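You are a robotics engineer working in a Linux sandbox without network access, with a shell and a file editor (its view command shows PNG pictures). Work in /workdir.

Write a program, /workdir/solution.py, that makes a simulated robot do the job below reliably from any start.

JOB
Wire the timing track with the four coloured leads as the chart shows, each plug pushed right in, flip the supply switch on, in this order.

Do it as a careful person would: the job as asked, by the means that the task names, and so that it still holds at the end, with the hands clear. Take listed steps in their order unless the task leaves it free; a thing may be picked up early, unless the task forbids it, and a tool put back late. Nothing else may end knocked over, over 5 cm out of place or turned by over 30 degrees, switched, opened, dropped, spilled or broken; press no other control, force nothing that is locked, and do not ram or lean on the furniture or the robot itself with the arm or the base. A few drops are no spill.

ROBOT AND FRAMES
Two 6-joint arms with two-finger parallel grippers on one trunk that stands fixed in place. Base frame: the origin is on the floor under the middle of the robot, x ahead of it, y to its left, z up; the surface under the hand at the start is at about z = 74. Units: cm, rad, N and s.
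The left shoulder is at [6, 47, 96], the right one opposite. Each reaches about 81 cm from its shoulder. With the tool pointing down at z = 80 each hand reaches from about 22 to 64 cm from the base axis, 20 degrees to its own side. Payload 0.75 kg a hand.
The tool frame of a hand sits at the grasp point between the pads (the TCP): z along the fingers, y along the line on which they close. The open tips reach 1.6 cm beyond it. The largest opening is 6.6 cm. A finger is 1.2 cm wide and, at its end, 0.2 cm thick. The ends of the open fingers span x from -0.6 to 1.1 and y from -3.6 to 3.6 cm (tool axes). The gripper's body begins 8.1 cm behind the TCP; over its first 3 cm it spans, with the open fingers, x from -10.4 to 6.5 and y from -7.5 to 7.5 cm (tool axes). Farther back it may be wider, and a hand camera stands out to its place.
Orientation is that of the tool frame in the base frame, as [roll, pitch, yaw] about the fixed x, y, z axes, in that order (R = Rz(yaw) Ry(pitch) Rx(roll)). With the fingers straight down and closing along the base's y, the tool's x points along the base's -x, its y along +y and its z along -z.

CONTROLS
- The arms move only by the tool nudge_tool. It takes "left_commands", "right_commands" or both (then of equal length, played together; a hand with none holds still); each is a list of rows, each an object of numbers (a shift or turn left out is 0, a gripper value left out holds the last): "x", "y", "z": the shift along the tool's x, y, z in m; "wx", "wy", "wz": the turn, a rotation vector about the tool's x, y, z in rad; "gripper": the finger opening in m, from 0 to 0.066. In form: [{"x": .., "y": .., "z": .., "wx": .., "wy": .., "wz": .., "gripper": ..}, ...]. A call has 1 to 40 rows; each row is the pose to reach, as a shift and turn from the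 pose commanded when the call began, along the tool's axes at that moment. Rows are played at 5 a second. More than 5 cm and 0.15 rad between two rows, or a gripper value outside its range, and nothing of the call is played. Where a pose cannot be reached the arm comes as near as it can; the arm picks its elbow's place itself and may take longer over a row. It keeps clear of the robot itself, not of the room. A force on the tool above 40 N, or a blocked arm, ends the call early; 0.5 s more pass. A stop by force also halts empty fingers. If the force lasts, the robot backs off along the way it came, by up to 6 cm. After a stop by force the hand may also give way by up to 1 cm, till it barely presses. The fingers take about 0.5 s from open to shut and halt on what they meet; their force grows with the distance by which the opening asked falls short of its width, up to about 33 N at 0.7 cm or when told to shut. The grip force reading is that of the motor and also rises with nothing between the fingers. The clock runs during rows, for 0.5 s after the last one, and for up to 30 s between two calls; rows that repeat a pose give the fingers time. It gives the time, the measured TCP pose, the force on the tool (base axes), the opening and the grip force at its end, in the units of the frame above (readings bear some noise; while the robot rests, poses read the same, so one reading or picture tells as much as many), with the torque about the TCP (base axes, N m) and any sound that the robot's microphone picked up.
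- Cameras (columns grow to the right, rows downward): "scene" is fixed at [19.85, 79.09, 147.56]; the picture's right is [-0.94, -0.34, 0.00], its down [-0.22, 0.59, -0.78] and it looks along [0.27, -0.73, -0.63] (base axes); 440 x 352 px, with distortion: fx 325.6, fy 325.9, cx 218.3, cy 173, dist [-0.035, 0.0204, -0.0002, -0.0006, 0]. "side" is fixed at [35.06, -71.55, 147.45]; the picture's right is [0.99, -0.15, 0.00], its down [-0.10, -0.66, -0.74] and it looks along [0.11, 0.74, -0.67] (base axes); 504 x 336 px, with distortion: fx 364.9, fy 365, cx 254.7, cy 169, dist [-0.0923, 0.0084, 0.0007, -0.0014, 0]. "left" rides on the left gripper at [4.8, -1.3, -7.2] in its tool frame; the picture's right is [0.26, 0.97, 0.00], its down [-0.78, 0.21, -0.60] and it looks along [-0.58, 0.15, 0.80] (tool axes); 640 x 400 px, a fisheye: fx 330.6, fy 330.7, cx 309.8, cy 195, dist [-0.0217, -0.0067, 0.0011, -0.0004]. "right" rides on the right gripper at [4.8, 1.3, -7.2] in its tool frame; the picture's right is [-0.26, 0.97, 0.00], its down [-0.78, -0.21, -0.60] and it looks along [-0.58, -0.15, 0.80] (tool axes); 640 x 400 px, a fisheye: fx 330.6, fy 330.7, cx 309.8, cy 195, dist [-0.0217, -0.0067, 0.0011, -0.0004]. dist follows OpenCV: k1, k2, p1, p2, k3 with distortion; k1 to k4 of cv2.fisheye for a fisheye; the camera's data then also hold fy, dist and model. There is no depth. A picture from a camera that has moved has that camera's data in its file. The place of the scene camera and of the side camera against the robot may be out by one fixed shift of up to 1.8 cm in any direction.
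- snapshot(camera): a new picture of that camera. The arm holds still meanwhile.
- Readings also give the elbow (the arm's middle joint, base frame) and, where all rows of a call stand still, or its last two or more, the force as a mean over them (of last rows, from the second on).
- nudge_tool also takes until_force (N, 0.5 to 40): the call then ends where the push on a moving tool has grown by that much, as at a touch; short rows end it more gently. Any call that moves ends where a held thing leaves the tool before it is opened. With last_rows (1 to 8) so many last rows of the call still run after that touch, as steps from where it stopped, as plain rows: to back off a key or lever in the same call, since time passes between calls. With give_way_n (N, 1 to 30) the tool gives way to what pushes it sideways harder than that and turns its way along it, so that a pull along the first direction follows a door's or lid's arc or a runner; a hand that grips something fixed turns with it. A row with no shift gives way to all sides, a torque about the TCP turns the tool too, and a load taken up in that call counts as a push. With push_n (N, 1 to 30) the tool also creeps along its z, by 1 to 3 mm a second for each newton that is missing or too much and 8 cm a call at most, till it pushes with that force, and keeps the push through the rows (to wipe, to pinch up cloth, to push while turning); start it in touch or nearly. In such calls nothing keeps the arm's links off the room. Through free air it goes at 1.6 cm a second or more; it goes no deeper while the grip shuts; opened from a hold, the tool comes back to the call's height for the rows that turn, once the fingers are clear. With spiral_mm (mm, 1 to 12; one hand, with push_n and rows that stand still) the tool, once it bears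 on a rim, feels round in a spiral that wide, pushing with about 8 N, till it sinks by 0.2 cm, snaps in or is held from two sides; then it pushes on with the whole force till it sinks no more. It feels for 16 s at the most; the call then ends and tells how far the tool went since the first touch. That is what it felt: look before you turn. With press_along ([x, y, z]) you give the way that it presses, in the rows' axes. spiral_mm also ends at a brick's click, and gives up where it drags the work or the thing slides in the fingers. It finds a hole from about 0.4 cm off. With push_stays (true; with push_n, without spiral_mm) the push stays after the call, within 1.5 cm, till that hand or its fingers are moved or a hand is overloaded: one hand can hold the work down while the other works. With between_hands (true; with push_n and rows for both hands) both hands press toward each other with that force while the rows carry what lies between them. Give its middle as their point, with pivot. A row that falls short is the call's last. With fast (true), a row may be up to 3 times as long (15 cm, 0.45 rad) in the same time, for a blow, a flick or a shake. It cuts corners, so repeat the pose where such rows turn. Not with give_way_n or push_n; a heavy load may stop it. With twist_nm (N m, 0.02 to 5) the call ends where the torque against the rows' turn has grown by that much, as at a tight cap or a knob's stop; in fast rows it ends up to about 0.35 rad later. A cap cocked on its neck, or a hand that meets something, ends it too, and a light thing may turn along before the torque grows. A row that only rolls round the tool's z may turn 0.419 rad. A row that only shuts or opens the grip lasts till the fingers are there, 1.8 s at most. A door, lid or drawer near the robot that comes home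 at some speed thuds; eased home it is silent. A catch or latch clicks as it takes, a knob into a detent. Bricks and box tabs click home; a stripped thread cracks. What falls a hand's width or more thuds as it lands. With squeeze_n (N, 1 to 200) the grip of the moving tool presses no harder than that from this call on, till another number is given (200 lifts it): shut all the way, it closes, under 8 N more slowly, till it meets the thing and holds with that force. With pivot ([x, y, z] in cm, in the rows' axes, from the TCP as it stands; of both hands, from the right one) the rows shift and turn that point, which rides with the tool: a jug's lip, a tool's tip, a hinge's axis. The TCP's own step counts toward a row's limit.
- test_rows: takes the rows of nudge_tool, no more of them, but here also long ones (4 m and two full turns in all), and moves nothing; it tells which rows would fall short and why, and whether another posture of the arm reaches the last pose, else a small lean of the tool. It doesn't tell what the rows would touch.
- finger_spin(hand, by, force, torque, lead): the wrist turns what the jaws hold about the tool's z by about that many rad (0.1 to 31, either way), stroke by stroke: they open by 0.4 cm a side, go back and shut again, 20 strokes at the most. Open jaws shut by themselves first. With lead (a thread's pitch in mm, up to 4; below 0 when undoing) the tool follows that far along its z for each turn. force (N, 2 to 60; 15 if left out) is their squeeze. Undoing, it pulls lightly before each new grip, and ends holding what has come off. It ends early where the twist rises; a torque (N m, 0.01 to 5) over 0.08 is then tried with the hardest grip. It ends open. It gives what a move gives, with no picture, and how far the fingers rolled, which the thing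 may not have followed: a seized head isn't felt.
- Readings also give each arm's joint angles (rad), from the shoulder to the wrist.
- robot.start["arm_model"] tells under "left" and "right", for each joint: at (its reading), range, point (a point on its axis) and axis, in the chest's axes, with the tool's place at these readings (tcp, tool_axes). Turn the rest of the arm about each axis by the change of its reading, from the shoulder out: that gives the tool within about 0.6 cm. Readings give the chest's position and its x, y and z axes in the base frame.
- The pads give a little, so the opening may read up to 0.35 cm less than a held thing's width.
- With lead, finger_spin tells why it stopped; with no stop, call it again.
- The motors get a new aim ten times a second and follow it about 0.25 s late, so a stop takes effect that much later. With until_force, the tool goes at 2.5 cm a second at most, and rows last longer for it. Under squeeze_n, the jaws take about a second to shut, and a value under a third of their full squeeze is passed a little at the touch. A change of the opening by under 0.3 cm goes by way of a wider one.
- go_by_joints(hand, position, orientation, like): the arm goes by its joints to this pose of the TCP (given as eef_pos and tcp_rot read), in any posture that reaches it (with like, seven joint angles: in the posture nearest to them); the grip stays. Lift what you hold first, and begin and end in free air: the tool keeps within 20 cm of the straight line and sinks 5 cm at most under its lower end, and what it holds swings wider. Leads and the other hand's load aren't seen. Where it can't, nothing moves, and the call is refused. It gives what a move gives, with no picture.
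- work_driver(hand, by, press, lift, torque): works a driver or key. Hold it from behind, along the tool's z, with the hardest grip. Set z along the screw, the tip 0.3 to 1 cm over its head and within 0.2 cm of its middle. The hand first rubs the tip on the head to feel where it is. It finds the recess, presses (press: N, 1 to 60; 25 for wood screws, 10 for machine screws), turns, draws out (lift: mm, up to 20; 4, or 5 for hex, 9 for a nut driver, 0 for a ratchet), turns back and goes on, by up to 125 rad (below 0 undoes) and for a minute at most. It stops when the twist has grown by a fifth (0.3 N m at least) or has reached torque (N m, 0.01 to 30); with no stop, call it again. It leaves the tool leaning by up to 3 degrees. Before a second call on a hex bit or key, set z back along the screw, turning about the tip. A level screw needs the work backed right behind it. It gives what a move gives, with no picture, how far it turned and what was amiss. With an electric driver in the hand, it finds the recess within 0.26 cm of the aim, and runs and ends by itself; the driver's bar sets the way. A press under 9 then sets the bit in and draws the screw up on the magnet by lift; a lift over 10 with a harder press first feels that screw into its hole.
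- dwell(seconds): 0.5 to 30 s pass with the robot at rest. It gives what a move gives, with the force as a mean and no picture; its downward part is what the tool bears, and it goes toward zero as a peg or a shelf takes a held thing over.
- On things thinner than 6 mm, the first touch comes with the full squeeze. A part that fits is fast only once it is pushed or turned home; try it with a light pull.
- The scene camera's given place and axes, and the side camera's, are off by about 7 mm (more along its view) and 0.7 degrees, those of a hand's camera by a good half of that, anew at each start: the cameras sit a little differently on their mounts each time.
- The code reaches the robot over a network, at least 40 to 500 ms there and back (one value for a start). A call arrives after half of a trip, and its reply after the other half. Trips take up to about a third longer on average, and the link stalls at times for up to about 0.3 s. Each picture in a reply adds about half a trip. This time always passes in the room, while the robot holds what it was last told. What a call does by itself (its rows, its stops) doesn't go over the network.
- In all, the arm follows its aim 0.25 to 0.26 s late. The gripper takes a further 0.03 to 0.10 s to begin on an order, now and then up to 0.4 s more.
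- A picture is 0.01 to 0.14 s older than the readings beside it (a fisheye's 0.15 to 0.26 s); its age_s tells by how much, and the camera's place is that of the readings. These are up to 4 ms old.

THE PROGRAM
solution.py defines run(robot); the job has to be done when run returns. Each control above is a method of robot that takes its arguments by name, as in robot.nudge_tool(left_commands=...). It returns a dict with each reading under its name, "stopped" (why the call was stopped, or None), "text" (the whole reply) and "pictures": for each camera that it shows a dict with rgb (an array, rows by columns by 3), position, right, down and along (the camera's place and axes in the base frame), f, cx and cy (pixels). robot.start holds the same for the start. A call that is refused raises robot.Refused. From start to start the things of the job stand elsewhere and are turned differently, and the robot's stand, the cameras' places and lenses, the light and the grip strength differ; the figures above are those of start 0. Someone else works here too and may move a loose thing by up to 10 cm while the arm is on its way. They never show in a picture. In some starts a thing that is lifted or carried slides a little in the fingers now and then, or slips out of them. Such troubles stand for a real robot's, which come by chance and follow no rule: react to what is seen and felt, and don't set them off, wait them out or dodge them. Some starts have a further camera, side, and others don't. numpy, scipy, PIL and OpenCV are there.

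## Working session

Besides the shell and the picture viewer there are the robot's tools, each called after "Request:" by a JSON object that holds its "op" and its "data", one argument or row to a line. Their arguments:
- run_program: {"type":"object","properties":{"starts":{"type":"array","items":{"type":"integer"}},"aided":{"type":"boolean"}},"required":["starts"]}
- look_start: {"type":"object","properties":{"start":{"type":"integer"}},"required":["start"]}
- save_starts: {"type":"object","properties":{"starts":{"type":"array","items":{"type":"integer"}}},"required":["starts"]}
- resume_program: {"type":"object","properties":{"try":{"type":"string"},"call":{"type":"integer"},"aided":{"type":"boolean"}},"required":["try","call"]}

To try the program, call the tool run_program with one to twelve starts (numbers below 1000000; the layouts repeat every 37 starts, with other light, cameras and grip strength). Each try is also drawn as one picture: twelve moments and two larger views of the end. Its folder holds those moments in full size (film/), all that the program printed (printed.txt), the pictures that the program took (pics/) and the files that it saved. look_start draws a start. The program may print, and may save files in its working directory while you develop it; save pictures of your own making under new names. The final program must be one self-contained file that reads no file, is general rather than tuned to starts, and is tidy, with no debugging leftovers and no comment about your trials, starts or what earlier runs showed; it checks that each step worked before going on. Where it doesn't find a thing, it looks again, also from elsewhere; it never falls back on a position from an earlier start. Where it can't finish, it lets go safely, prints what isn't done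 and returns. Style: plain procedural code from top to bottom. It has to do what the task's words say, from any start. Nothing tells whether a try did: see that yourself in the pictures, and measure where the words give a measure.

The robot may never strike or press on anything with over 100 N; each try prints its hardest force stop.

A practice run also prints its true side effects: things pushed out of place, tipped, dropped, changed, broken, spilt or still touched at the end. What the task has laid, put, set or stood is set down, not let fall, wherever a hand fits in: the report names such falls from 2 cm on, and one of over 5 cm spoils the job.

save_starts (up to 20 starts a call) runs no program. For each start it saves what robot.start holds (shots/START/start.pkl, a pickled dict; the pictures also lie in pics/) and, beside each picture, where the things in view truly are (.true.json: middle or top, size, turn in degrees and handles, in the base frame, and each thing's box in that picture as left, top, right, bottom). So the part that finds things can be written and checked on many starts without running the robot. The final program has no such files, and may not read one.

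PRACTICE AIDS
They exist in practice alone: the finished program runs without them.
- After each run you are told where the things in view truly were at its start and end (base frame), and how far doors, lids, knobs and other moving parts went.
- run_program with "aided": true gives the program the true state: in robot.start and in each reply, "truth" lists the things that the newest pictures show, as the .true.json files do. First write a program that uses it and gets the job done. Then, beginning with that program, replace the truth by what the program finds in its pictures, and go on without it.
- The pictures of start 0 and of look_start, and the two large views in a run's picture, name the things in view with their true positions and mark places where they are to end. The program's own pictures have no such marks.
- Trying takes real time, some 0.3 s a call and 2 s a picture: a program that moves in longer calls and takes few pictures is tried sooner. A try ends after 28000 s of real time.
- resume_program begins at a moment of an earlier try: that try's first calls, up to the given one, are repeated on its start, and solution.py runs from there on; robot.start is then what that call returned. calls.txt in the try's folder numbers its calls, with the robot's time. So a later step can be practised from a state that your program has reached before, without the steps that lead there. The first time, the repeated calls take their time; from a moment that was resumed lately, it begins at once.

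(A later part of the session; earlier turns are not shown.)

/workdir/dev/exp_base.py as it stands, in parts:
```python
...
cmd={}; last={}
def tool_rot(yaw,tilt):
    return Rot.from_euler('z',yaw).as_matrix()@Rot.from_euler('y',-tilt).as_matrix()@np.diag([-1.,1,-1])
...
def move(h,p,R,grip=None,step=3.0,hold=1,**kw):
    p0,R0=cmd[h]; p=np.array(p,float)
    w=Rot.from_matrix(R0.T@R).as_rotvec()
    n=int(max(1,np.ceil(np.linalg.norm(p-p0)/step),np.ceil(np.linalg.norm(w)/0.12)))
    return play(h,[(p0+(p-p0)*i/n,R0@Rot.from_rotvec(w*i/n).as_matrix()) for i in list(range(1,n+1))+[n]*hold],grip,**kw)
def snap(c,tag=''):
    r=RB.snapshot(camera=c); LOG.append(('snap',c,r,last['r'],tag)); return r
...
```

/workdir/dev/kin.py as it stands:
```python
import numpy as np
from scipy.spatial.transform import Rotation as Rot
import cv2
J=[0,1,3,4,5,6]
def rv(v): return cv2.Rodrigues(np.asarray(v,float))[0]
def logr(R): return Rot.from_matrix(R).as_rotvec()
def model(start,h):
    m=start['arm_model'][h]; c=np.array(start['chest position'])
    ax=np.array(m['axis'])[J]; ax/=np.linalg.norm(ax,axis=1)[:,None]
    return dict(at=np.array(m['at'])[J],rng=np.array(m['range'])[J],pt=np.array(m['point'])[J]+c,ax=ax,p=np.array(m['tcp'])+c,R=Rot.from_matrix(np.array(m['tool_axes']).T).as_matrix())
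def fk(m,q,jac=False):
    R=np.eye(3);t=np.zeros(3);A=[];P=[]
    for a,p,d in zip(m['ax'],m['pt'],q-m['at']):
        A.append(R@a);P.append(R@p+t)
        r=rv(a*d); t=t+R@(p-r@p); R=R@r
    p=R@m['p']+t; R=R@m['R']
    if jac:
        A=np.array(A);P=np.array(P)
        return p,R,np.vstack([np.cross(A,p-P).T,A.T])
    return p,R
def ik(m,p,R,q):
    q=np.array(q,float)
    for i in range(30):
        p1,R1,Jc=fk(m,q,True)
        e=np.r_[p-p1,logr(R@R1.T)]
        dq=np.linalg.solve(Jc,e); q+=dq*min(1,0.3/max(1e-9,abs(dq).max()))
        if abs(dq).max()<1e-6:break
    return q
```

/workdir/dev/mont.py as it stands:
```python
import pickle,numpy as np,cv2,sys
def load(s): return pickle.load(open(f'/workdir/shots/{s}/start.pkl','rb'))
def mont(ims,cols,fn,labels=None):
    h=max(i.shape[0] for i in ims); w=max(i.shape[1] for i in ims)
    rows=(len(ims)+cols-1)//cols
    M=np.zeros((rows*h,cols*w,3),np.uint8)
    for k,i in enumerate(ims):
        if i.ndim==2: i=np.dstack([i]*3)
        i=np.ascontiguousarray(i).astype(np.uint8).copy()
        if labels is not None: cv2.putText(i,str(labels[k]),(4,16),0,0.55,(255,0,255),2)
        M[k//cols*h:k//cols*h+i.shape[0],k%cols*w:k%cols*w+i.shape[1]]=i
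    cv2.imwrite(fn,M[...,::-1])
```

Request:
{"op": "run_program", "data": {
  "starts": [0],
  "aided": true
}}

```text
start 0: the program ran to its end; ended at 204 s after 220 calls; force stops 0; side effects: none; picture: runs/004_start0/film.png
truly, at the start (base frame, cm): yellow lead middle [30.1, -3.3, 74.2]; yellow plug middle [29.0, 21.9, 74.6], turned 3.0 degrees; yellow plug middle [31.3, -28.5, 74.6], turned 3.0 degrees; black lead middle [34.3, 14.4, 74.2]; black plug middle [32.6, 39.4, 74.6], turned 4.0 degrees; black plug middle [36.1, -10.6, 74.6], turned 4.0 degrees; red lead middle [48.9, 1.6, 74.2]; red plug middle [48.8, 26.9, 74.6], turned 0.0 degrees; red plug middle [49.0, -23.6, 74.6], turned 0.0 degrees; green lead middle [43.0, 11.1, 74.2]; green plug middle [39.8, 36.2, 74.6], turned 7.0 degrees; green plug middle [46.2, -13.9, 74.6], turned 7.0 degrees; supply switch middle [59.1, -13.0, 81.5], turned to -12.0 degrees (shut -12.0, open 12.0)
truly, at the end (base frame, cm): yellow lead middle [30.1, -3.3, 74.2]; yellow plug middle [29.0, 21.9, 74.6], turned 3.0 degrees; yellow plug middle [31.3, -28.5, 74.6], turned 3.0 degrees; black lead middle [34.3, 14.4, 74.2]; black plug middle [32.6, 39.4, 74.6], turned 4.0 degrees; black plug middle [36.1, -10.6, 74.6], turned 4.0 degrees; red lead middle [48.9, 1.6, 74.2]; red plug middle [48.8, 26.9, 74.6], turned 0.0 degrees; red plug middle [49.0, -23.6, 74.6], turned 0.0 degrees; green lead middle [43.0, 11.1, 74.2]; green plug middle [39.8, 36.2, 74.6], turned 7.0 degrees; green plug middle [46.2, -13.9, 74.6], turned 7.0 degrees; supply switch middle [59.1, -13.0, 81.5], turned to -12.0 degrees (shut -12.0, open 12.0); wiring chart middle [89.4, -6.7, 87.3], turned -87.0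 degrees
truly, parts that move: supply switch turns from -12 (shut) to 12 (open) degrees: -12 at the start, -12 to -12 on the way, -12 at the end
0.41 0.92 0.24] F [6.4, -6.5, -3.3] w 6.58 None t 56.7 []
move left [48.  12.  82.6] n 1 err [-0.39 -0.13 -1.07] [0.46 1.04 0.26] F [4.0, -4.6, -4.7] w 6.58 None t 57.6 []
move left [48.   12.   82.75] n 1 err [-0.44 -0.09 -1.21] [0.57 1.09 0.29] F [5.5, -6.3, -4.2] w 6.58 None t 58.5 []
move left [48.  12.  82.9] n 1 err [-0.45 -0.04 -1.33] [0.68 1.21 0.33] F [3.6, -3.8, -5.0] w 6.58 None t 59.4 []
move left [48.   12.   83.05] n 1 err [-0.42 -0.06 -1.27] [0.57 1.09 0.29] F [5.8, -4.9, -5.1] w 6.58 None t 60.3 []
move left [48.  12.  83.2] n 1 err [-0.47  0.   -1.27] [0.68 1.21 0.33] F [3.6, -5.0, -4.7] w 6.58 None t 61.2 []
move left [48.   12.   83.05] n 1 err [-0.46  0.   -1.09] [0.68 1.21 0.33] F [1.2, -2.5, -3.6] w 6.58 None t 62.1 []
move left [48.  12.  82.9] n 1 err [-0.43 -0.05 -0.89] [0.57 1.09 0.29] F [2.2, -1.7, -2.8] w 6.58 None t 63.0 []
move left [48.   12.   82.75] n 1 err [-0.37 -0.12 -0.72] [0.36 1.04 0.22] F [2.4, -3.3, -2.2] w 6.58 None t 63.9 []
move left [48.  12.  82.6] n 1 err [-0.34 -0.15 -0.56] [0.19 0.92 0.16] F [1.8, -3.1, -1.4] w 6.58 None t 64.8 []
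move left [48.   12.   82.45] n 1 err [-0.3  -0.19 -0.39] [0.19 0.81 0.16] F [0.1, -0.4, 0.0] w 6.58 None t 65.7 []
move left [48.  12.  82.3] n 1 err [-0.24 -0.23 -0.23] [ 0.03  0.58 -0.02] F [1.8, -1.0, 1.3] w 6.58 None t 66.6 []
move left [48.   12.   82.15] n 1 err [-0.22 -0.25 -0.08] [ 0.03  0.58 -0.02] F [-0.5, -1.0, 1.4] w 6.58 None t 67.5 []
move left [48. 12. 82.] n 1 err [-0.18 -0.3   0.09] [-0.19  0.4  -0.04] F [-0.7, 0.8, 2.1] w 6.58 None t 68.4 []
move left [48.   12.   81.85] n 1 err [-0.1  -0.34  0.24] [-0.36  0.18  0.08] F [1.9, -1.5, 1.6] w 6.58 None t 69.3 []
move left [48.  12.  81.7] n 1 err [-0.08 -0.37  0.38] [-0.46  0.06  0.04] F [1.4, -0.9, 1.9] w 6.58 None t 70.2 []
move left [48.   12.   81.55] n 1 err [-0.09 -0.39  0.41] [-0.46  0.18 -0.08] F [-0.1, 0.9, 3.6] w 6.58 None t 71.0 []
move left [48.  12.  81.4] n 1 err [-0.05 -0.4   0.37] [-0.46  0.06  0.04] F [1.2, -0.7, 3.4] w 6.58 None t 71.9 []
move left [48.   12.   81.55] n 1 err [-0.08 -0.37  0.18] [-0.46  0.17  0.04] F [-1.2, 1.4, 2.4] w 6.58 None t 72.8 []
move left [48.  12.  81.7] n 1 err [-0.09 -0.35  0.02] [-0.36  0.18  0.08] F [0.0, -0.6, 0.7] w 6.58 None t 73.7 []
move left [48.   12.   81.85] n 1 err [-0.13 -0.28 -0.17] [-0.19  0.29  0.14] F [1.5, -2.7, -0.5] w 6.58 None t 74.5 []
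move left [48. 12. 82.] n 1 err [-0.18 -0.23 -0.32] [-0.09  0.46  0.12] F [2.3, -2.9, -0.2] w 6.58 None t 75.4 []
```

```bash
cd /workdir/dev; head -30 ../runs/004_start0/printed.txt | cut -c1-100; python3 -c "
from kin import *; from mont import *
np.set_printoptions(precision=3,suppress=True,linewidth=200)
L=pickle.load(open('../runs/004_start0/log.pkl','rb')); s=load(0)
m=model(s,'left');h='left'
Q=[];C=[]
for l in L[72:]:
  _,h,p,R,r=l; q=np.array(r[h+'_joint angles'])[J]
  Q.append(q);C.append(ik(m,p,R,q))
Q=np.array(Q);C=np.array(C);print(C[0])
for j in range(6):
  sl=slice(24*j,24*j+25)
  if j==0: print('c',np.round((C[sl,j]-C[0,j])*1000).astype(int))
  print(j,np.round((Q[sl,j]-C[0,j])*1000).astype(int))
print(np.round((Q[::6]-C[0])*1000).astype(int).T)
"
```

```text
move left [48. 12. 82.] n 14 err [-0.47 -0.12  0.01] [ 0.09  0.75 -0.06] F [-7.9, 7.9, 2.2] w 6.58 N
[47.57, 11.85, 82.03] [-7.2, 6.7, 2.1]
[47.63, 11.81, 82.05] [-5.9, 7.1, 1.5]
[47.66, 11.8, 82.05] [-5.2, 5.2, 1.9]
move left [48.15 12.   82.  ] n 1 err [-0.44 -0.17  0.05] [-0.02  0.63  0.03] F [-6.6, 7.0, 2.5] w 6
move left [48.3 12.  82. ] n 1 err [-0.41 -0.19  0.02] [-0.09  0.52  0.18] F [-8.2, 7.1, 1.7] w 6.58
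move left [48.45 12.   82.  ] n 1 err [-0.46 -0.17  0.01] [-0.09  0.52  0.29] F [-9.0, 8.4, 0.6] w 6
move left [48.6 12.  82. ] n 1 err [-0.53 -0.15 -0.04] [-0.09  0.52  0.29] F [-8.9, 7.8, 1.7] w 6.58
move left [48.75 12.   82.  ] n 1 err [-0.45 -0.1  -0.06] [-0.03  0.52  0.31] F [-8.5, 7.5, 1.6] w 6
move left [48.9 12.  82. ] n 1 err [-0.45 -0.19 -0.07] [-0.09  0.52  0.18] F [-8.7, 7.9, 1.5] w 6.58
move left [49.05 12.   82.  ] n 1 err [-0.46 -0.22 -0.04] [-0.09  0.52  0.29] F [-8.2, 7.4, 1.8] w 6
move left [49.2 12.  82. ] n 1 err [-0.41 -0.1  -0.03] [-0.09  0.52  0.29] F [-9.1, 8.5, 1.4] w 6.58
move left [49.05 12.   82.  ] n 1 err [-0.25 -0.1  -0.03] [-0.09  0.52  0.29] F [-4.0, 4.7, 0.4] w 6
move left [48.9 12.  82. ] n 1 err [-0.1  -0.1  -0.03] [-0.09  0.52  0.29] F [-1.7, 2.5, 1.6] w 6.58
move left [48.75 12.   82.  ] n 1 err [ 0.05 -0.11 -0.05] [-0.19  0.4   0.19] F [4.6, -4.5, 0.8] w 6
move left [48.6 12.  82. ] n 1 err [ 0.1  -0.04 -0.23] [-0.03  0.52  0.37] F [5.3, -4.8, -0.2] w 6.5
move left [48.45 12.   82.  ] n 1 err [ 0.08  0.08 -0.46] [0.19 0.69 0.39] F [6.0, -5.0, -1.1] w 6.5
move left [48.3 12.  82. ] n 1 err [ 0.03  0.17 -0.72] [0.41 0.92 0.47] F [7.9, -5.9, -1.7] w 6.58 N
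move left [48.15 12.   82.  ] n 1 err [-0.09  0.17 -0.92] [0.46 1.09 0.37] F [9.0, -7.5, -3.4] w 6.5
move left [48. 12. 82.] n 1 err [-0.03  0.12 -0.95] [0.46 1.09 0.37] F [8.4, -7.3, -3.9] w 6.58 None
move left [47.85 12.   82.  ] n 1 err [-0.06  0.19 -1.1 ] [0.57 1.21 0.41] F [9.9, -8.8, -3.1] w 6.5
move left [47.7 12.  82. ] n 1 err [-0.04  0.15 -1.08] [0.57 1.21 0.41] F [9.7, -8.8, -3.5] w 6.58 N
move left [47.55 12.   82.  ] n 1 err [-0.07  0.15 -1.1 ] [0.57 1.21 0.41] F [10.5, -8.3, -3.5] w 6.
move left [47.4 12.  82. ] n 1 err [-0.08  0.13 -1.04] [0.57 1.21 0.41] F [8.7, -9.3, -3.7] w 6.58 N
move left [47.55 12.   82.  ] n 1 err [-0.24  0.13 -1.03] [0.57 1.21 0.41] F [5.6, -6.2, -4.6] w 6.5
move left [47.7 12.  82. ] n 1 err [-0.39  0.13 -1.02] [0.57 1.21 0.41] F [1.2, -1.1, -2.2] w 6.58 N
move left [47.85 12.   82.  ] n 1 err [-0.53  0.13 -1.  ] [0.57 1.21 0.41] F [-1.0, 1.9, -3.1] w 6.5
move left [48. 12. 82.] n 1 err [-0.59  0.03 -0.86] [0.46 1.09 0.37] F [-4.7, 4.1, -1.6] w 6.58 None
move left [48.   12.15 82.  ] n 1 err [-0.55 -0.15 -0.81] [0.46 0.98 0.26] F [-2.9, 1.1, -2.0] w 6.5
move left [48.  12.3 82. ] n 1 err [-0.4  -0.17 -0.77] [0.46 0.98 0.37] F [2.3, -3.5, -2.2] w 6.58 N
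[ 0.783  0.681  1.405 -0.332  0.831  0.979]
c [  0   5  10  15  20  25  30  35  30  25  20  15  10   5   0  -5 -10 -15 -20 -25 -20 -15 -10  -5   0]
0 [  4   4   6  15  15  22  25  34  34  29  27  18  16   9   4  -1  -3 -10 -12 -22 -22 -19 -13  -8  -1]
1 [ 8  8  8 14 15 22 24 29 29 29 29 29 29 28 26 19 17 10  7  0 -2 -2 -2 -2  0]
2 [ -4  -4   3   3   5  17  23  23  24  24  17  16  14   9   5  -2  -7 -16 -19 -23 -24 -24 -16 -16  -9]
3 [  7  18  18  18  28  34  34  48  48  42  42  28  20  20  13   7   7   0  -8 -14 -10  -8  -7   7  11]
4 [  9   7  14  15  19  22  40  40  38  42  26  21  21  15  14   9  -4  -9  -9  -9  -9 -11  -9  -7   9]
5 [ -7  -5  -2   4   5   5  16  28  28  21  21  21  14  12  12  -7  -5 -14 -14 -23 -23 -21 -17 -17 -16]
[[  4  25  16 -12  -1  -1  -1   1   1   1   1   1   1   1   1   1   1   1   1   1   1   1   1   1   2]
 [  8  10   8   8   8  24  29   7   0   0   1   1   3   3   3   3   3   3   3   5   5   5   5   5   5]
 [ -7  -7  -5  -5  -5  -4  -4  -4  -4  23  14 -19  -9  -4  -5  -5  -5  -4  -7  -7  -5  -5  -5  -4  -5]
 [  7  11   6   7   7  13  13   7  11   9  11   9   7  34  20  -8  11  14  13  11  16  14   9   9  14]
 [  5   9   3  10   9   0   7  12   7   2   3   9   5   5   5  12   9  40  21  -9   9  14   7   3   7]
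 [  2   0   0  -5  -2  -7  -3  -2  -2   0  -2  -2  -2  -3  -7  -5  -3  -5  -3  -5  -7  16  14 -14 -16]]
```

```bash
cd /workdir; cat dev/exp_base.py dev/kin.py > solution.py; cat >> solution.py <<'E'
def main(robot):
    for h,c,yaw,tilt in (('left',[39.8,36.2],97,20),('right',[46.2,-13.9],-83,0)):
        yaw=np.radians(yaw); R=tool_rot(yaw,np.radians(tilt))
        d=np.array([np.cos(yaw),np.sin(yaw),0]); g=np.r_[c,74.6]-0.7*d
        p=g-1.0*R[:,2]
        move(h,p+[0,0,12],R); snap(h,'hi')
        move(h,p+[0,0,5],R); snap(h,'mid')
        move(h,p+[0,0,2],R,grip=3.0,hold=2); snap(h,'lo')
    snap('scene'); snap('side')
E
```

```text
(no output)
```

Request:
{"op": "run_program", "data": {
  "starts": [0],
  "aided": true
}}

```text
start 0: the program ran to its end; ended at 15 s after 14 calls; force stops 0; side effects: none; picture: runs/005_start0/film.png
truly, at the start (base frame, cm): yellow lead middle [30.1, -3.3, 74.2]; yellow plug middle [29.0, 21.9, 74.6], turned 3.0 degrees; yellow plug middle [31.3, -28.5, 74.6], turned 3.0 degrees; black lead middle [34.3, 14.4, 74.2]; black plug middle [32.6, 39.4, 74.6], turned 4.0 degrees; black plug middle [36.1, -10.6, 74.6], turned 4.0 degrees; red lead middle [48.9, 1.6, 74.2]; red plug middle [48.8, 26.9, 74.6], turned 0.0 degrees; red plug middle [49.0, -23.6, 74.6], turned 0.0 degrees; green lead middle [43.0, 11.1, 74.2]; green plug middle [39.8, 36.2, 74.6], turned 7.0 degrees; green plug middle [46.2, -13.9, 74.6], turned 7.0 degrees; supply switch middle [59.1, -13.0, 81.5], turned to -12.0 degrees (shut -12.0, open 12.0)
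truly, at the end (base frame, cm): yellow lead middle [30.1, -3.3, 74.2]; yellow plug middle [29.0, 21.9, 74.6], turned 3.0 degrees; yellow plug middle [31.3, -28.5, 74.6], turned 3.0 degrees; black lead middle [34.3, 14.4, 74.2]; black plug middle [32.6, 39.4, 74.6], turned 4.0 degrees; black plug middle [36.1, -10.6, 74.6], turned 4.0 degrees; red lead middle [48.9, 1.6, 74.2]; red plug middle [48.8, 26.9, 74.6], turned 0.0 degrees; red plug middle [49.0, -23.6, 74.6], turned 0.0 degrees; green lead middle [43.0, 11.1, 74.2]; green plug middle [39.8, 36.2, 74.6], turned 7.0 degrees; green plug middle [46.2, -13.9, 74.6], turned 7.0 degrees; supply switch middle [59.1, -13.0, 81.5], turned to -12.0 degrees (shut -12.0, open 12.0); playmat middle [58.5, -43.3, 76.0], its own corners [[51.8, -34.4, 74.5], [50.1, -51.7, 74.5], [62.9, -49.3, 74.5], [63.8, -34.4, 74.5]], 27% lying open; mat tray middle [58.5, -43.5, 75.7], turned -90.0 degrees; wiring chart middle [89.4, -6.7, 87.3], turned -87.0 degrees
truly, parts that move: supply switch turns from -12 (shut) to 12 (open) degrees: -12 at the start, -12 to -12 on the way, -12 at the end
move left [39.93 35.17 87.54] n 16 err [-0.11 -0.36  0.08] [-0.95  0.19 -0.49] F [-1.9, 0.8, 2.6] w 6.58 None t 3.8 []
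move left [39.93 35.17 80.54] n 4 err [ 0.19 -0.46  0.21] [-1.09 -0.05 -0.16] F [1.4, -1.3, 3.5] w 6.58 None t 5.6 []
move left [39.93 35.17 77.54] n 3 err [ 0.14 -0.41  0.23] [-0.81 -0.02  0.41] F [0.5, 1.1, 3.4] w 3.01 None t 7.2 []
move right [ 46.11 -13.21  87.6 ] n 14 err [-0.35  0.2   0.08] [-0.05  0.37  0.69] F [-11.1, -9.2, -0.8] w 6.6 None t 10.9 []
move right [ 46.11 -13.21  80.6 ] n 4 err [0.03 0.51 0.6 ] [ 0.56 -0.31  0.57] F [1.9, 1.4, 3.1] w 6.6 None t 12.6 []
move right [ 46.11 -13.21  77.6 ] n 3 err [0.1  0.58 0.57] [ 0.72 -0.23  0.4 ] F [1.2, 2.1, 3.3] w 3.03 None t 14.2 []
```

```bash
cd /workdir/dev; cat > show.py <<'E'
import sys,glob
from mont import *
d=sorted(glob.glob('/workdir/runs/*'))[-1] if len(sys.argv)<2 or sys.argv[1]=='-' else glob.glob(f'/workdir/runs/{sys.argv[1]}*')[0]
L=[l for l in pickle.load(open(d+'/log.pkl','rb')) if l[0]=='snap']
if len(sys.argv)>2: L=eval('L['+sys.argv[2]+']')
S=[l[2]['pictures'][l[1]]['rgb'] for l in L]
S=[s[::-1,::-1] if l[1] in('left','right') else s for s,l in zip(S,L)]
if len(sys.argv)>3:
    x,y,w,h,k=eval(sys.argv[3]); S=[cv2.resize(s[y:y+h,x:x+w],None,fx=k,fy=k,interpolation=cv2.INTER_CUBIC) for s in S]
mont(S,max(1,min(len(S),1950//S[0].shape[1])),'/workdir/view/a.png',[f'{i} {l[4]}' for i,l in enumerate(L)]); print(d,len(S))
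E
python3 show.py - :6
```

```text
/workdir/runs/005_start0 6
```

View /workdir/view/a.png

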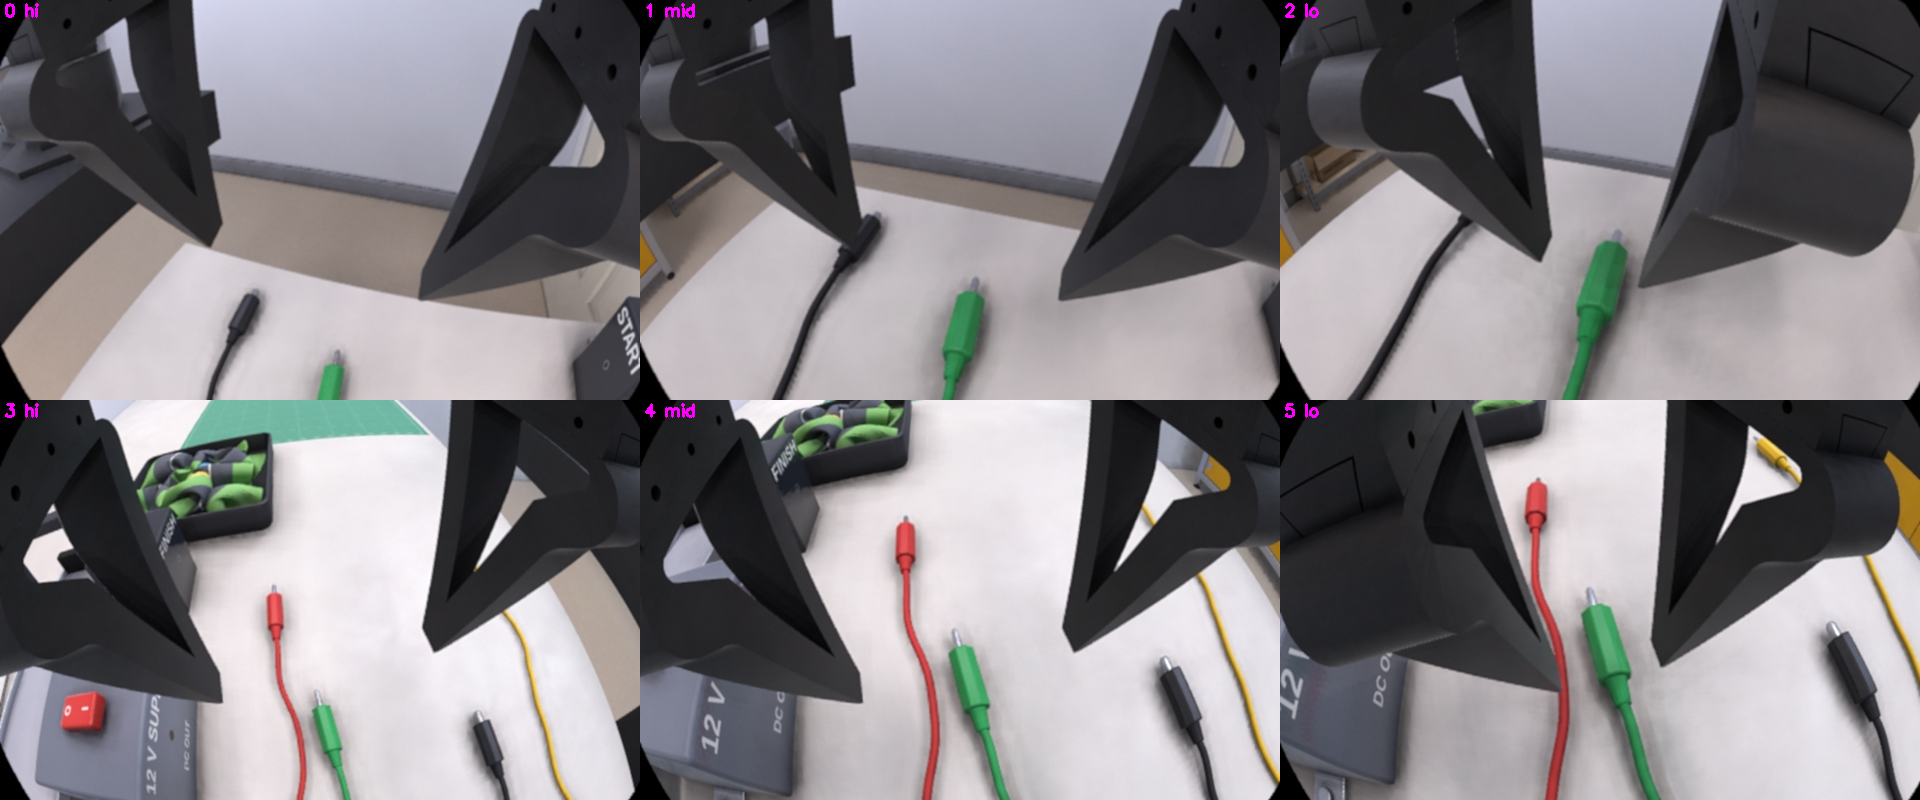

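```bash
cd /workdir; cat dev/exp_base.py dev/kin.py > solution.py; cat >> solution.py <<'E'
def main(robot):
    for h,c,yaw,tilt,y in (('left',[39.8,36.2],97,20,36),('right',[49.0,-23.6],-90,12,-27)):
        yaw=np.radians(yaw); R=tool_rot(yaw,np.radians(tilt))
        d=np.array([np.cos(yaw),np.sin(yaw),0]); g=np.r_[c,74.6]-0.7*d
        p=g-1.0*R[:,2]
        move(h,p+[0,0,8],R)
        move(h,p+[0,0,2],R,grip=3.0,hold=2)
        move(h,p+[0,0,0],R,step=0.5,hold=2)
        move(h,p+[0,0,-0.7],R,step=0.5,hold=2); snap(h,'down')
        move(h,p+[0,0,-0.7],R,grip=0,hold=3); snap(h,'shut')
        move(h,p+[0,0,5],R,hold=1); snap(h,'up')
        R=tool_rot(0,np.radians(tilt))
        move(h,np.array([49,y,77.7])-R[:,2],R); snap(h,'front')
        move(h,np.array([52.5,y,77.7])-R[:,2],R); snap(h,'near')
        move(h,np.array([52.5,y,79.7])-R[:,2],R); snap(h,'nearhi')
    snap('scene'); snap('side')
E
```

```text
(no output)
```

Request:
{"op": "run_program", "data": {
  "starts": [0],
  "aided": true
}}

```text
start 0: the program ran to its end; ended at 40 s after 32 calls; force stops 0; side effects: red lead b is still touched; green lead a is still touched; picture: runs/006_start0/film.png
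truly, at the start (base frame, cm): yellow lead middle [30.1, -3.3, 74.2]; yellow plug middle [29.0, 21.9, 74.6], turned 3.0 degrees; yellow plug middle [31.3, -28.5, 74.6], turned 3.0 degrees; black lead middle [34.3, 14.4, 74.2]; black plug middle [32.6, 39.4, 74.6], turned 4.0 degrees; black plug middle [36.1, -10.6, 74.6], turned 4.0 degrees; red lead middle [48.9, 1.6, 74.2]; red plug middle [48.8, 26.9, 74.6], turned 0.0 degrees; red plug middle [49.0, -23.6, 74.6], turned 0.0 degrees; green lead middle [43.0, 11.1, 74.2]; green plug middle [39.8, 36.2, 74.6], turned 7.0 degrees; green plug middle [46.2, -13.9, 74.6], turned 7.0 degrees; supply switch middle [59.1, -13.0, 81.5], turned to -12.0 degrees (shut -12.0, open 12.0)
truly, at the end (base frame, cm): yellow lead middle [30.1, -3.3, 74.2]; yellow plug middle [29.0, 21.9, 74.6], turned 3.0 degrees; yellow plug middle [31.3, -28.5, 74.6], turned 3.0 degrees; black lead middle [34.3, 14.4, 74.2]; black plug middle [32.6, 39.4, 74.6], turned 4.0 degrees; black plug middle [36.1, -10.6, 74.6], turned 4.0 degrees; red lead middle [46.5, -6.9, 75.1]; red plug middle [48.3, 18.2, 74.7], turned -7.0 degrees; red plug middle [53.4, -26.4, 78.3], turned 87.0 degrees; green lead middle [43.5, 17.3, 75.2]; green plug middle [52.7, 36.1, 78.6], turned -90.0 degrees; green plug middle [44.9, -7.5, 74.7], turned 8.0 degrees; supply switch middle [59.1, -13.0, 81.5], turned to -12.0 degrees (shut -12.0, open 12.0); playmat middle [58.5, -43.3, 76.0], its own corners [[51.8, -34.4, 74.5], [50.1, -51.7, 74.5], [62.9, -49.3, 74.5], [63.8, -34.4, 74.5]], 27% lying open; mat tray middle [58.5, -43.5, 75.7], turned -90.0 degrees; wiring chart middle [89.4, -6.7, 87.3], turned -87.0 degrees
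truly, parts that move: supply switch turns from -12 (shut) to 12 (open) degrees: -12 at the start, -12 to -12 on the way, -12 at the end
move left [39.93 35.17 83.54] n 16 err [-0.27 -0.26  0.  ] [-0.81  0.48 -0.16] F [-4.7, 2.8, 2.3] w 6.58 None t 3.8 []
move left [39.93 35.17 77.54] n 4 err [ 0.19 -0.44  0.22] [-0.97 -0.09 -0.07] F [3.1, -0.1, 2.3] w 3.0 None t 5.3 []
move left [39.93 35.17 75.54] n 6 err [ 0.15 -0.39  0.34] [-0.92 -0.09 -0.01] F [0.1, 0.9, 6.5] w 2.97 None t 7.2 []
move left [39.93 35.17 74.84] n 4 err [ 0.21 -0.39  1.01] [-0.64 -0.49 -0.05] F [-4.3, 2.2, 20.3] w 2.89 None t 8.7 []
move left [39.93 35.17 74.84] n 4 err [ 0.8  -0.4   0.95] [-1.03 -1.47 -0.15] F [-1.0, 2.2, 14.9] w 1.09 None t 10.6 []
move left [39.93 35.17 80.54] n 3 err [-0.21 -0.17 -0.61] [-0.37  0.64  0.34] F [5.7, -3.5, -6.1] w 1.09 None t 12.2 []
move left [48.66 36.   78.64] n 16 err [-0.58 -0.43 -0.14] [-0.84  0.57  0.13] F [-8.0, 1.2, 3.7] w 1.09 None t 16.3 []
move left [52.16 36.   78.64] n 3 err [-0.49 -0.53 -0.18] [-0.68  0.69  0.08] F [-8.8, 1.8, 2.6] w 1.09 None t 17.9 []
move left [52.16 36.   80.64] n 2 err [-0.86 -0.4  -1.34] [-0.25  2.01  0.12] F [-0.2, -1.3, -6.5] w 1.09 None t 19.3 []
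move right [ 49.   -22.69  83.58] n 15 err [-0.37  0.19 -0.01] [0.31 0.65 0.68] F [-10.0, -7.1, 0.0] w 6.6 None t 23.2 []
move right [ 49.   -22.69  77.58] n 4 err [0.21 0.52 0.43] [ 0.6  -0.09  0.43] F [0.7, 0.4, 3.4] w 2.99 None t 24.7 []
move right [ 49.   -22.69  75.58] n 6 err [0.16 0.51 0.47] [ 0.48 -0.03  0.42] F [0.1, -0.7, 3.2] w 2.99 None t 26.6 []
move right [ 49.   -22.69  74.88] n 4 err [0.11 0.45 0.93] [0.43 0.09 0.39] F [-8.3, -5.3, 11.7] w 3.05 None t 28.1 []
move right [ 49.   -22.69  74.88] n 4 err [-0.28  0.58  0.89] [0.31 0.71 0.44] F [-7.3, -2.3, 14.6] w 1.06 None t 30.2 []
move right [ 49.   -22.69  80.58] n 3 err [-0.55  0.2  -1.3 ] [-0.38  1.54  0.08] F [-0.7, 0.6, -5.3] w 1.06 None t 31.8 []
move right [ 48.79 -27.    78.68] n 15 err [-0.21  0.5  -0.73] [-0.09  0.83  0.07] F [8.5, 5.7, -5.0] w 1.06 None t 35.7 []
move right [ 52.29 -27.    78.68] n 3 err [-0.4   0.37  0.02] [0.48 0.43 0.13] F [-10.6, -4.4, 2.3] w 1.06 None t 37.3 []
move right [ 52.29 -27.    80.68] n 2 err [-0.76  0.2  -1.36] [-0.2   1.8   0.05] F [-1.3, 0.0, -5.4] w 1.06 None t 38.7 []
```

```bash
cd /workdir/dev; python3 show.py - :12
```

```text
/workdir/runs/006_start0 12
```

View /workdir/view/a.png

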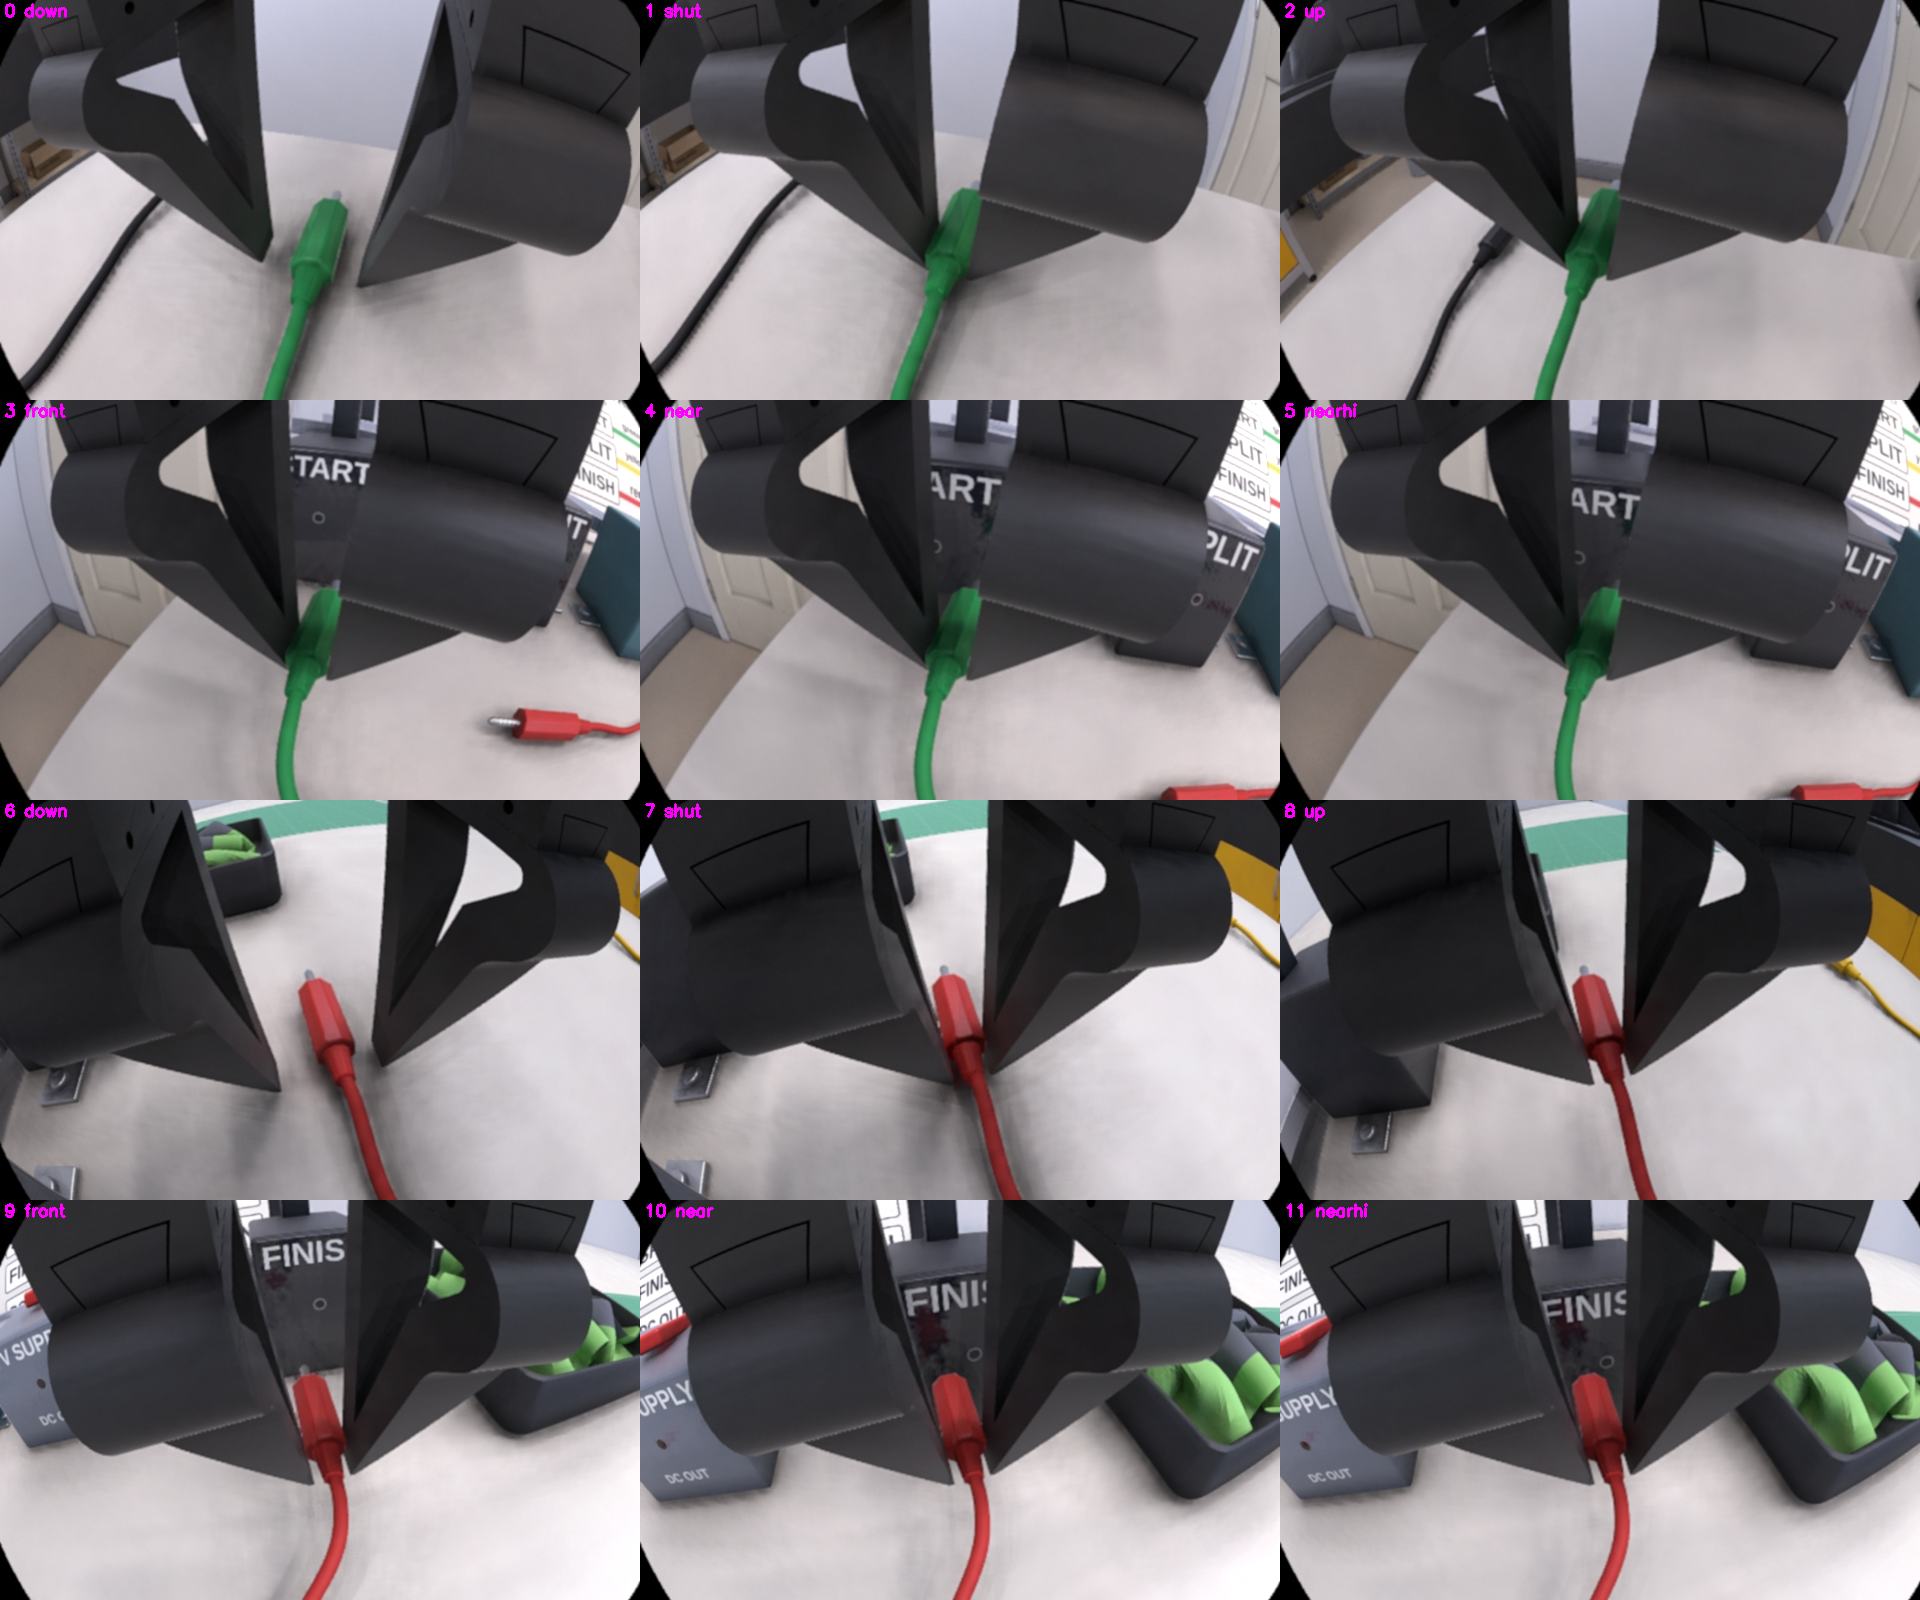

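```bash
cd /workdir
cat dev/exp_base.py dev/kin.py > solution.py; cat >> solution.py <<'E'
def main(robot):
    a=np.radians
    for h,ys in (('left',(38,31,24,17,11,5)),('right',(-28,-20,-13,-6,0))):
        s=1 if h=='left' else -1
        move(h,[35,ys[0],92],tool_rot(0,a(25)),quiet=True)
        for y in ys:
            move(h,[46,y,79],tool_rot(0,a(30)),hold=2,quiet=True); snap(h,'rig')
        for y in ys[::-1]:
            move(h,[51,y,79.5],tool_rot(0,a(20)),hold=2,quiet=True); snap(h,'rig')
        for y in ys[::2]:
            move(h,[44,y,88],tool_rot(0,a(25)),hold=2,quiet=True); snap(h,'rig')
        for y in ys[::-2]:
            move(h,[34,y,82],tool_rot(0,a(15)),hold=2,quiet=True); snap(h,'rig')
        move(h,[45,s*20,84],tool_rot(-s*a(35),a(25)),hold=2,quiet=True); snap(h,'rig')
        move(h,[45,s*10,84],tool_rot(s*a(35),a(25)),hold=2,quiet=True); snap(h,'rig')
        move(h,[38,s*30,86],tool_rot(-s*a(70),a(-15)),hold=2,quiet=True)
        for w in (6.6,5,3.5,2,1.1,0.5):
            move(h,*cmd[h],grip=w,hold=3,quiet=True); snap(h,'fing')
        move(h,[25,s*35,100],tool_rot(0,0),grip=6.6,quiet=True)
    # one hand seen by the other
    move('right',[35,-12,97],tool_rot(a(90),a(45)),quiet=True)
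    for yaw,w in ((0,1.2),(90,1.2),(90,6.6),(-60,1.2)):
        move('left',[35,8,88],tool_rot(a(yaw),0),grip=w,hold=3,quiet=True); snap('right','hand')
E
```

```text
(no output)
```

Request:
{"op": "run_program", "data": {
  "starts": [0],
  "aided": true
}}

```text
start 0: the program ran to its end; ended at 145 s after 115 calls; force stops 0; side effects: none; picture: runs/007_start0/film.png
truly, at the start (base frame, cm): yellow lead middle [30.1, -3.3, 74.2]; yellow plug middle [29.0, 21.9, 74.6], turned 3.0 degrees; yellow plug middle [31.3, -28.5, 74.6], turned 3.0 degrees; black lead middle [34.3, 14.4, 74.2]; black plug middle [32.6, 39.4, 74.6], turned 4.0 degrees; black plug middle [36.1, -10.6, 74.6], turned 4.0 degrees; red lead middle [48.9, 1.6, 74.2]; red plug middle [48.8, 26.9, 74.6], turned 0.0 degrees; red plug middle [49.0, -23.6, 74.6], turned 0.0 degrees; green lead middle [43.0, 11.1, 74.2]; green plug middle [39.8, 36.2, 74.6], turned 7.0 degrees; green plug middle [46.2, -13.9, 74.6], turned 7.0 degrees; supply switch middle [59.1, -13.0, 81.5], turned to -12.0 degrees (shut -12.0, open 12.0)
truly, at the end (base frame, cm): yellow lead middle [30.1, -3.3, 74.2]; yellow plug middle [29.0, 21.9, 74.6], turned 3.0 degrees; yellow plug middle [31.3, -28.5, 74.6], turned 3.0 degrees; black lead middle [34.3, 14.4, 74.2]; black plug middle [32.6, 39.4, 74.6], turned 4.0 degrees; black plug middle [36.1, -10.6, 74.6], turned 4.0 degrees; red lead middle [48.9, 1.6, 74.2]; red plug middle [48.8, 26.9, 74.6], turned 0.0 degrees; red plug middle [49.0, -23.6, 74.6], turned 0.0 degrees; green lead middle [43.0, 11.1, 74.2]; green plug middle [39.8, 36.2, 74.6], turned 7.0 degrees; green plug middle [46.2, -13.9, 74.6], turned 7.0 degrees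; supply switch middle [59.1, -13.0, 81.5], turned to -12.0 degrees (shut -12.0, open 12.0); playmat middle [58.5, -43.3, 76.0], its own corners [[51.8, -34.4, 74.5], [50.1, -51.7, 74.5], [62.9, -49.3, 74.5], [63.8, -34.4, 74.5]], 27% lying open
truly, parts that move: supply switch turns from -12 (shut) to 12 (open) degrees: -12 at the start, -12 to -12 on the way, -12 at the end
```

```bash
cd /workdir/dev; python3 show.py - -4:-1
```

```text
/workdir/runs/007_start0 3
```

View /workdir/view/a.png

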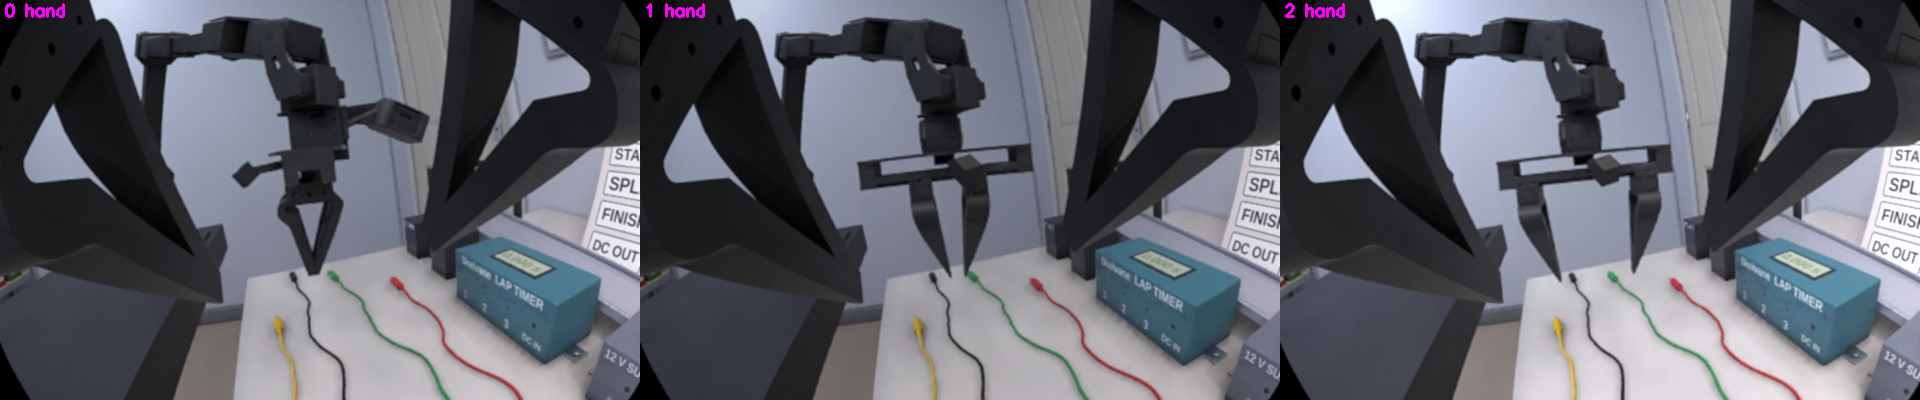

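```bash
cd /workdir/dev; cat > cam.py <<'E'
import numpy as np,cv2,pickle
from kin import *
np.set_printoptions(precision=3,suppress=True,linewidth=200)
def mkcam(p):
    R=Rot.from_matrix(np.array([p['right'],p['down'],p['along']]).T).as_matrix()
    return dict(p,R=R,t=np.array(p['position'],float))
def proj(c,X,R=None,t=None):
    R=c['R'] if R is None else R; t=c['t'] if t is None else t
    Y=(np.asarray(X,float)-t)@R; x,y,z=Y[...,0],Y[...,1],Y[...,2]; k=c['dist']
    if c['model']=='fisheye':
        r=np.hypot(x,y)+1e-12; th=np.arctan2(r,z); t2=th*th
        s=th*(1+t2*(k[0]+t2*(k[1]+t2*(k[2]+t2*k[3]))))/r; u,v=x*s,y*s
    else:
        x=x/z;y=y/z;r2=x*x+y*y;s=1+r2*(k[0]+r2*(k[1]+r2*k[4]))
        u=x*s+2*k[2]*x*y+k[3]*(r2+2*x*x); v=y*s+k[2]*(r2+2*y*y)+2*k[3]*x*y
    return np.stack([u*c['f']+c['cx'],v*c['fy']+c['cy']],-1)
def rays(c,uv):
    K=np.array([[c['f'],0,c['cx']],[0,c['fy'],c['cy']],[0,0,1]]); uv=np.asarray(uv,float).reshape(-1,1,2)
    f=cv2.fisheye.undistortPoints if c['model']=='fisheye' else cv2.undistortPoints
    n=f(uv,K,np.asarray(c['dist'],float)).reshape(-1,2); d=np.c_[n,np.ones(len(n))]
    return d/np.linalg.norm(d,axis=1)[:,None]@c['R'].T
def samp(c,X,img=None):
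    uv=proj(c,X).astype(np.float32)
    return cv2.remap(c['rgb'] if img is None else img,uv[...,0],uv[...,1],cv2.INTER_CUBIC)
def face(x,y0,y1,z0,z1,k):
    Y,Z=np.meshgrid(np.arange(y1,y0,-1/k),np.arange(z1,z0,-1/k)); return np.dstack([Y*0+x,Y,Z])
E
python3 -c "
from cam import *; from mont import *
L=[l for l in pickle.load(open('../runs/007_start0/log.pkl','rb')) if l[0]=='snap' and l[4]=='rig']
C=[mkcam(l[2]['pictures'][l[1]]) for l in L]
ims=[];idx=(0,1,2,4,5,16,20,21,22,24,34)
for i in idx:
  im=samp(C[i],face(56,-35,45,72,83,12)).copy()
  for y in range(-35,45,5): cv2.line(im,((45-y)*12,120),((45-y)*12,132),(255,255,0)); cv2.putText(im,str(y),((45-y)*12+2,130),0,0.35,(255,255,0))
  ims.append(im)
c=mkcam(load(9)['pictures']['scene'])
for z in (81,74):
  Y,X=np.meshgrid(np.arange(45,-35,-1/12),np.arange(64,53,-1/12)); ims.append(samp(c,np.dstack([X,Y,X*0+z])))
mont(ims,2,'../view/a.png',list(idx)+[81,74])
"
```

```text
(no output)
```

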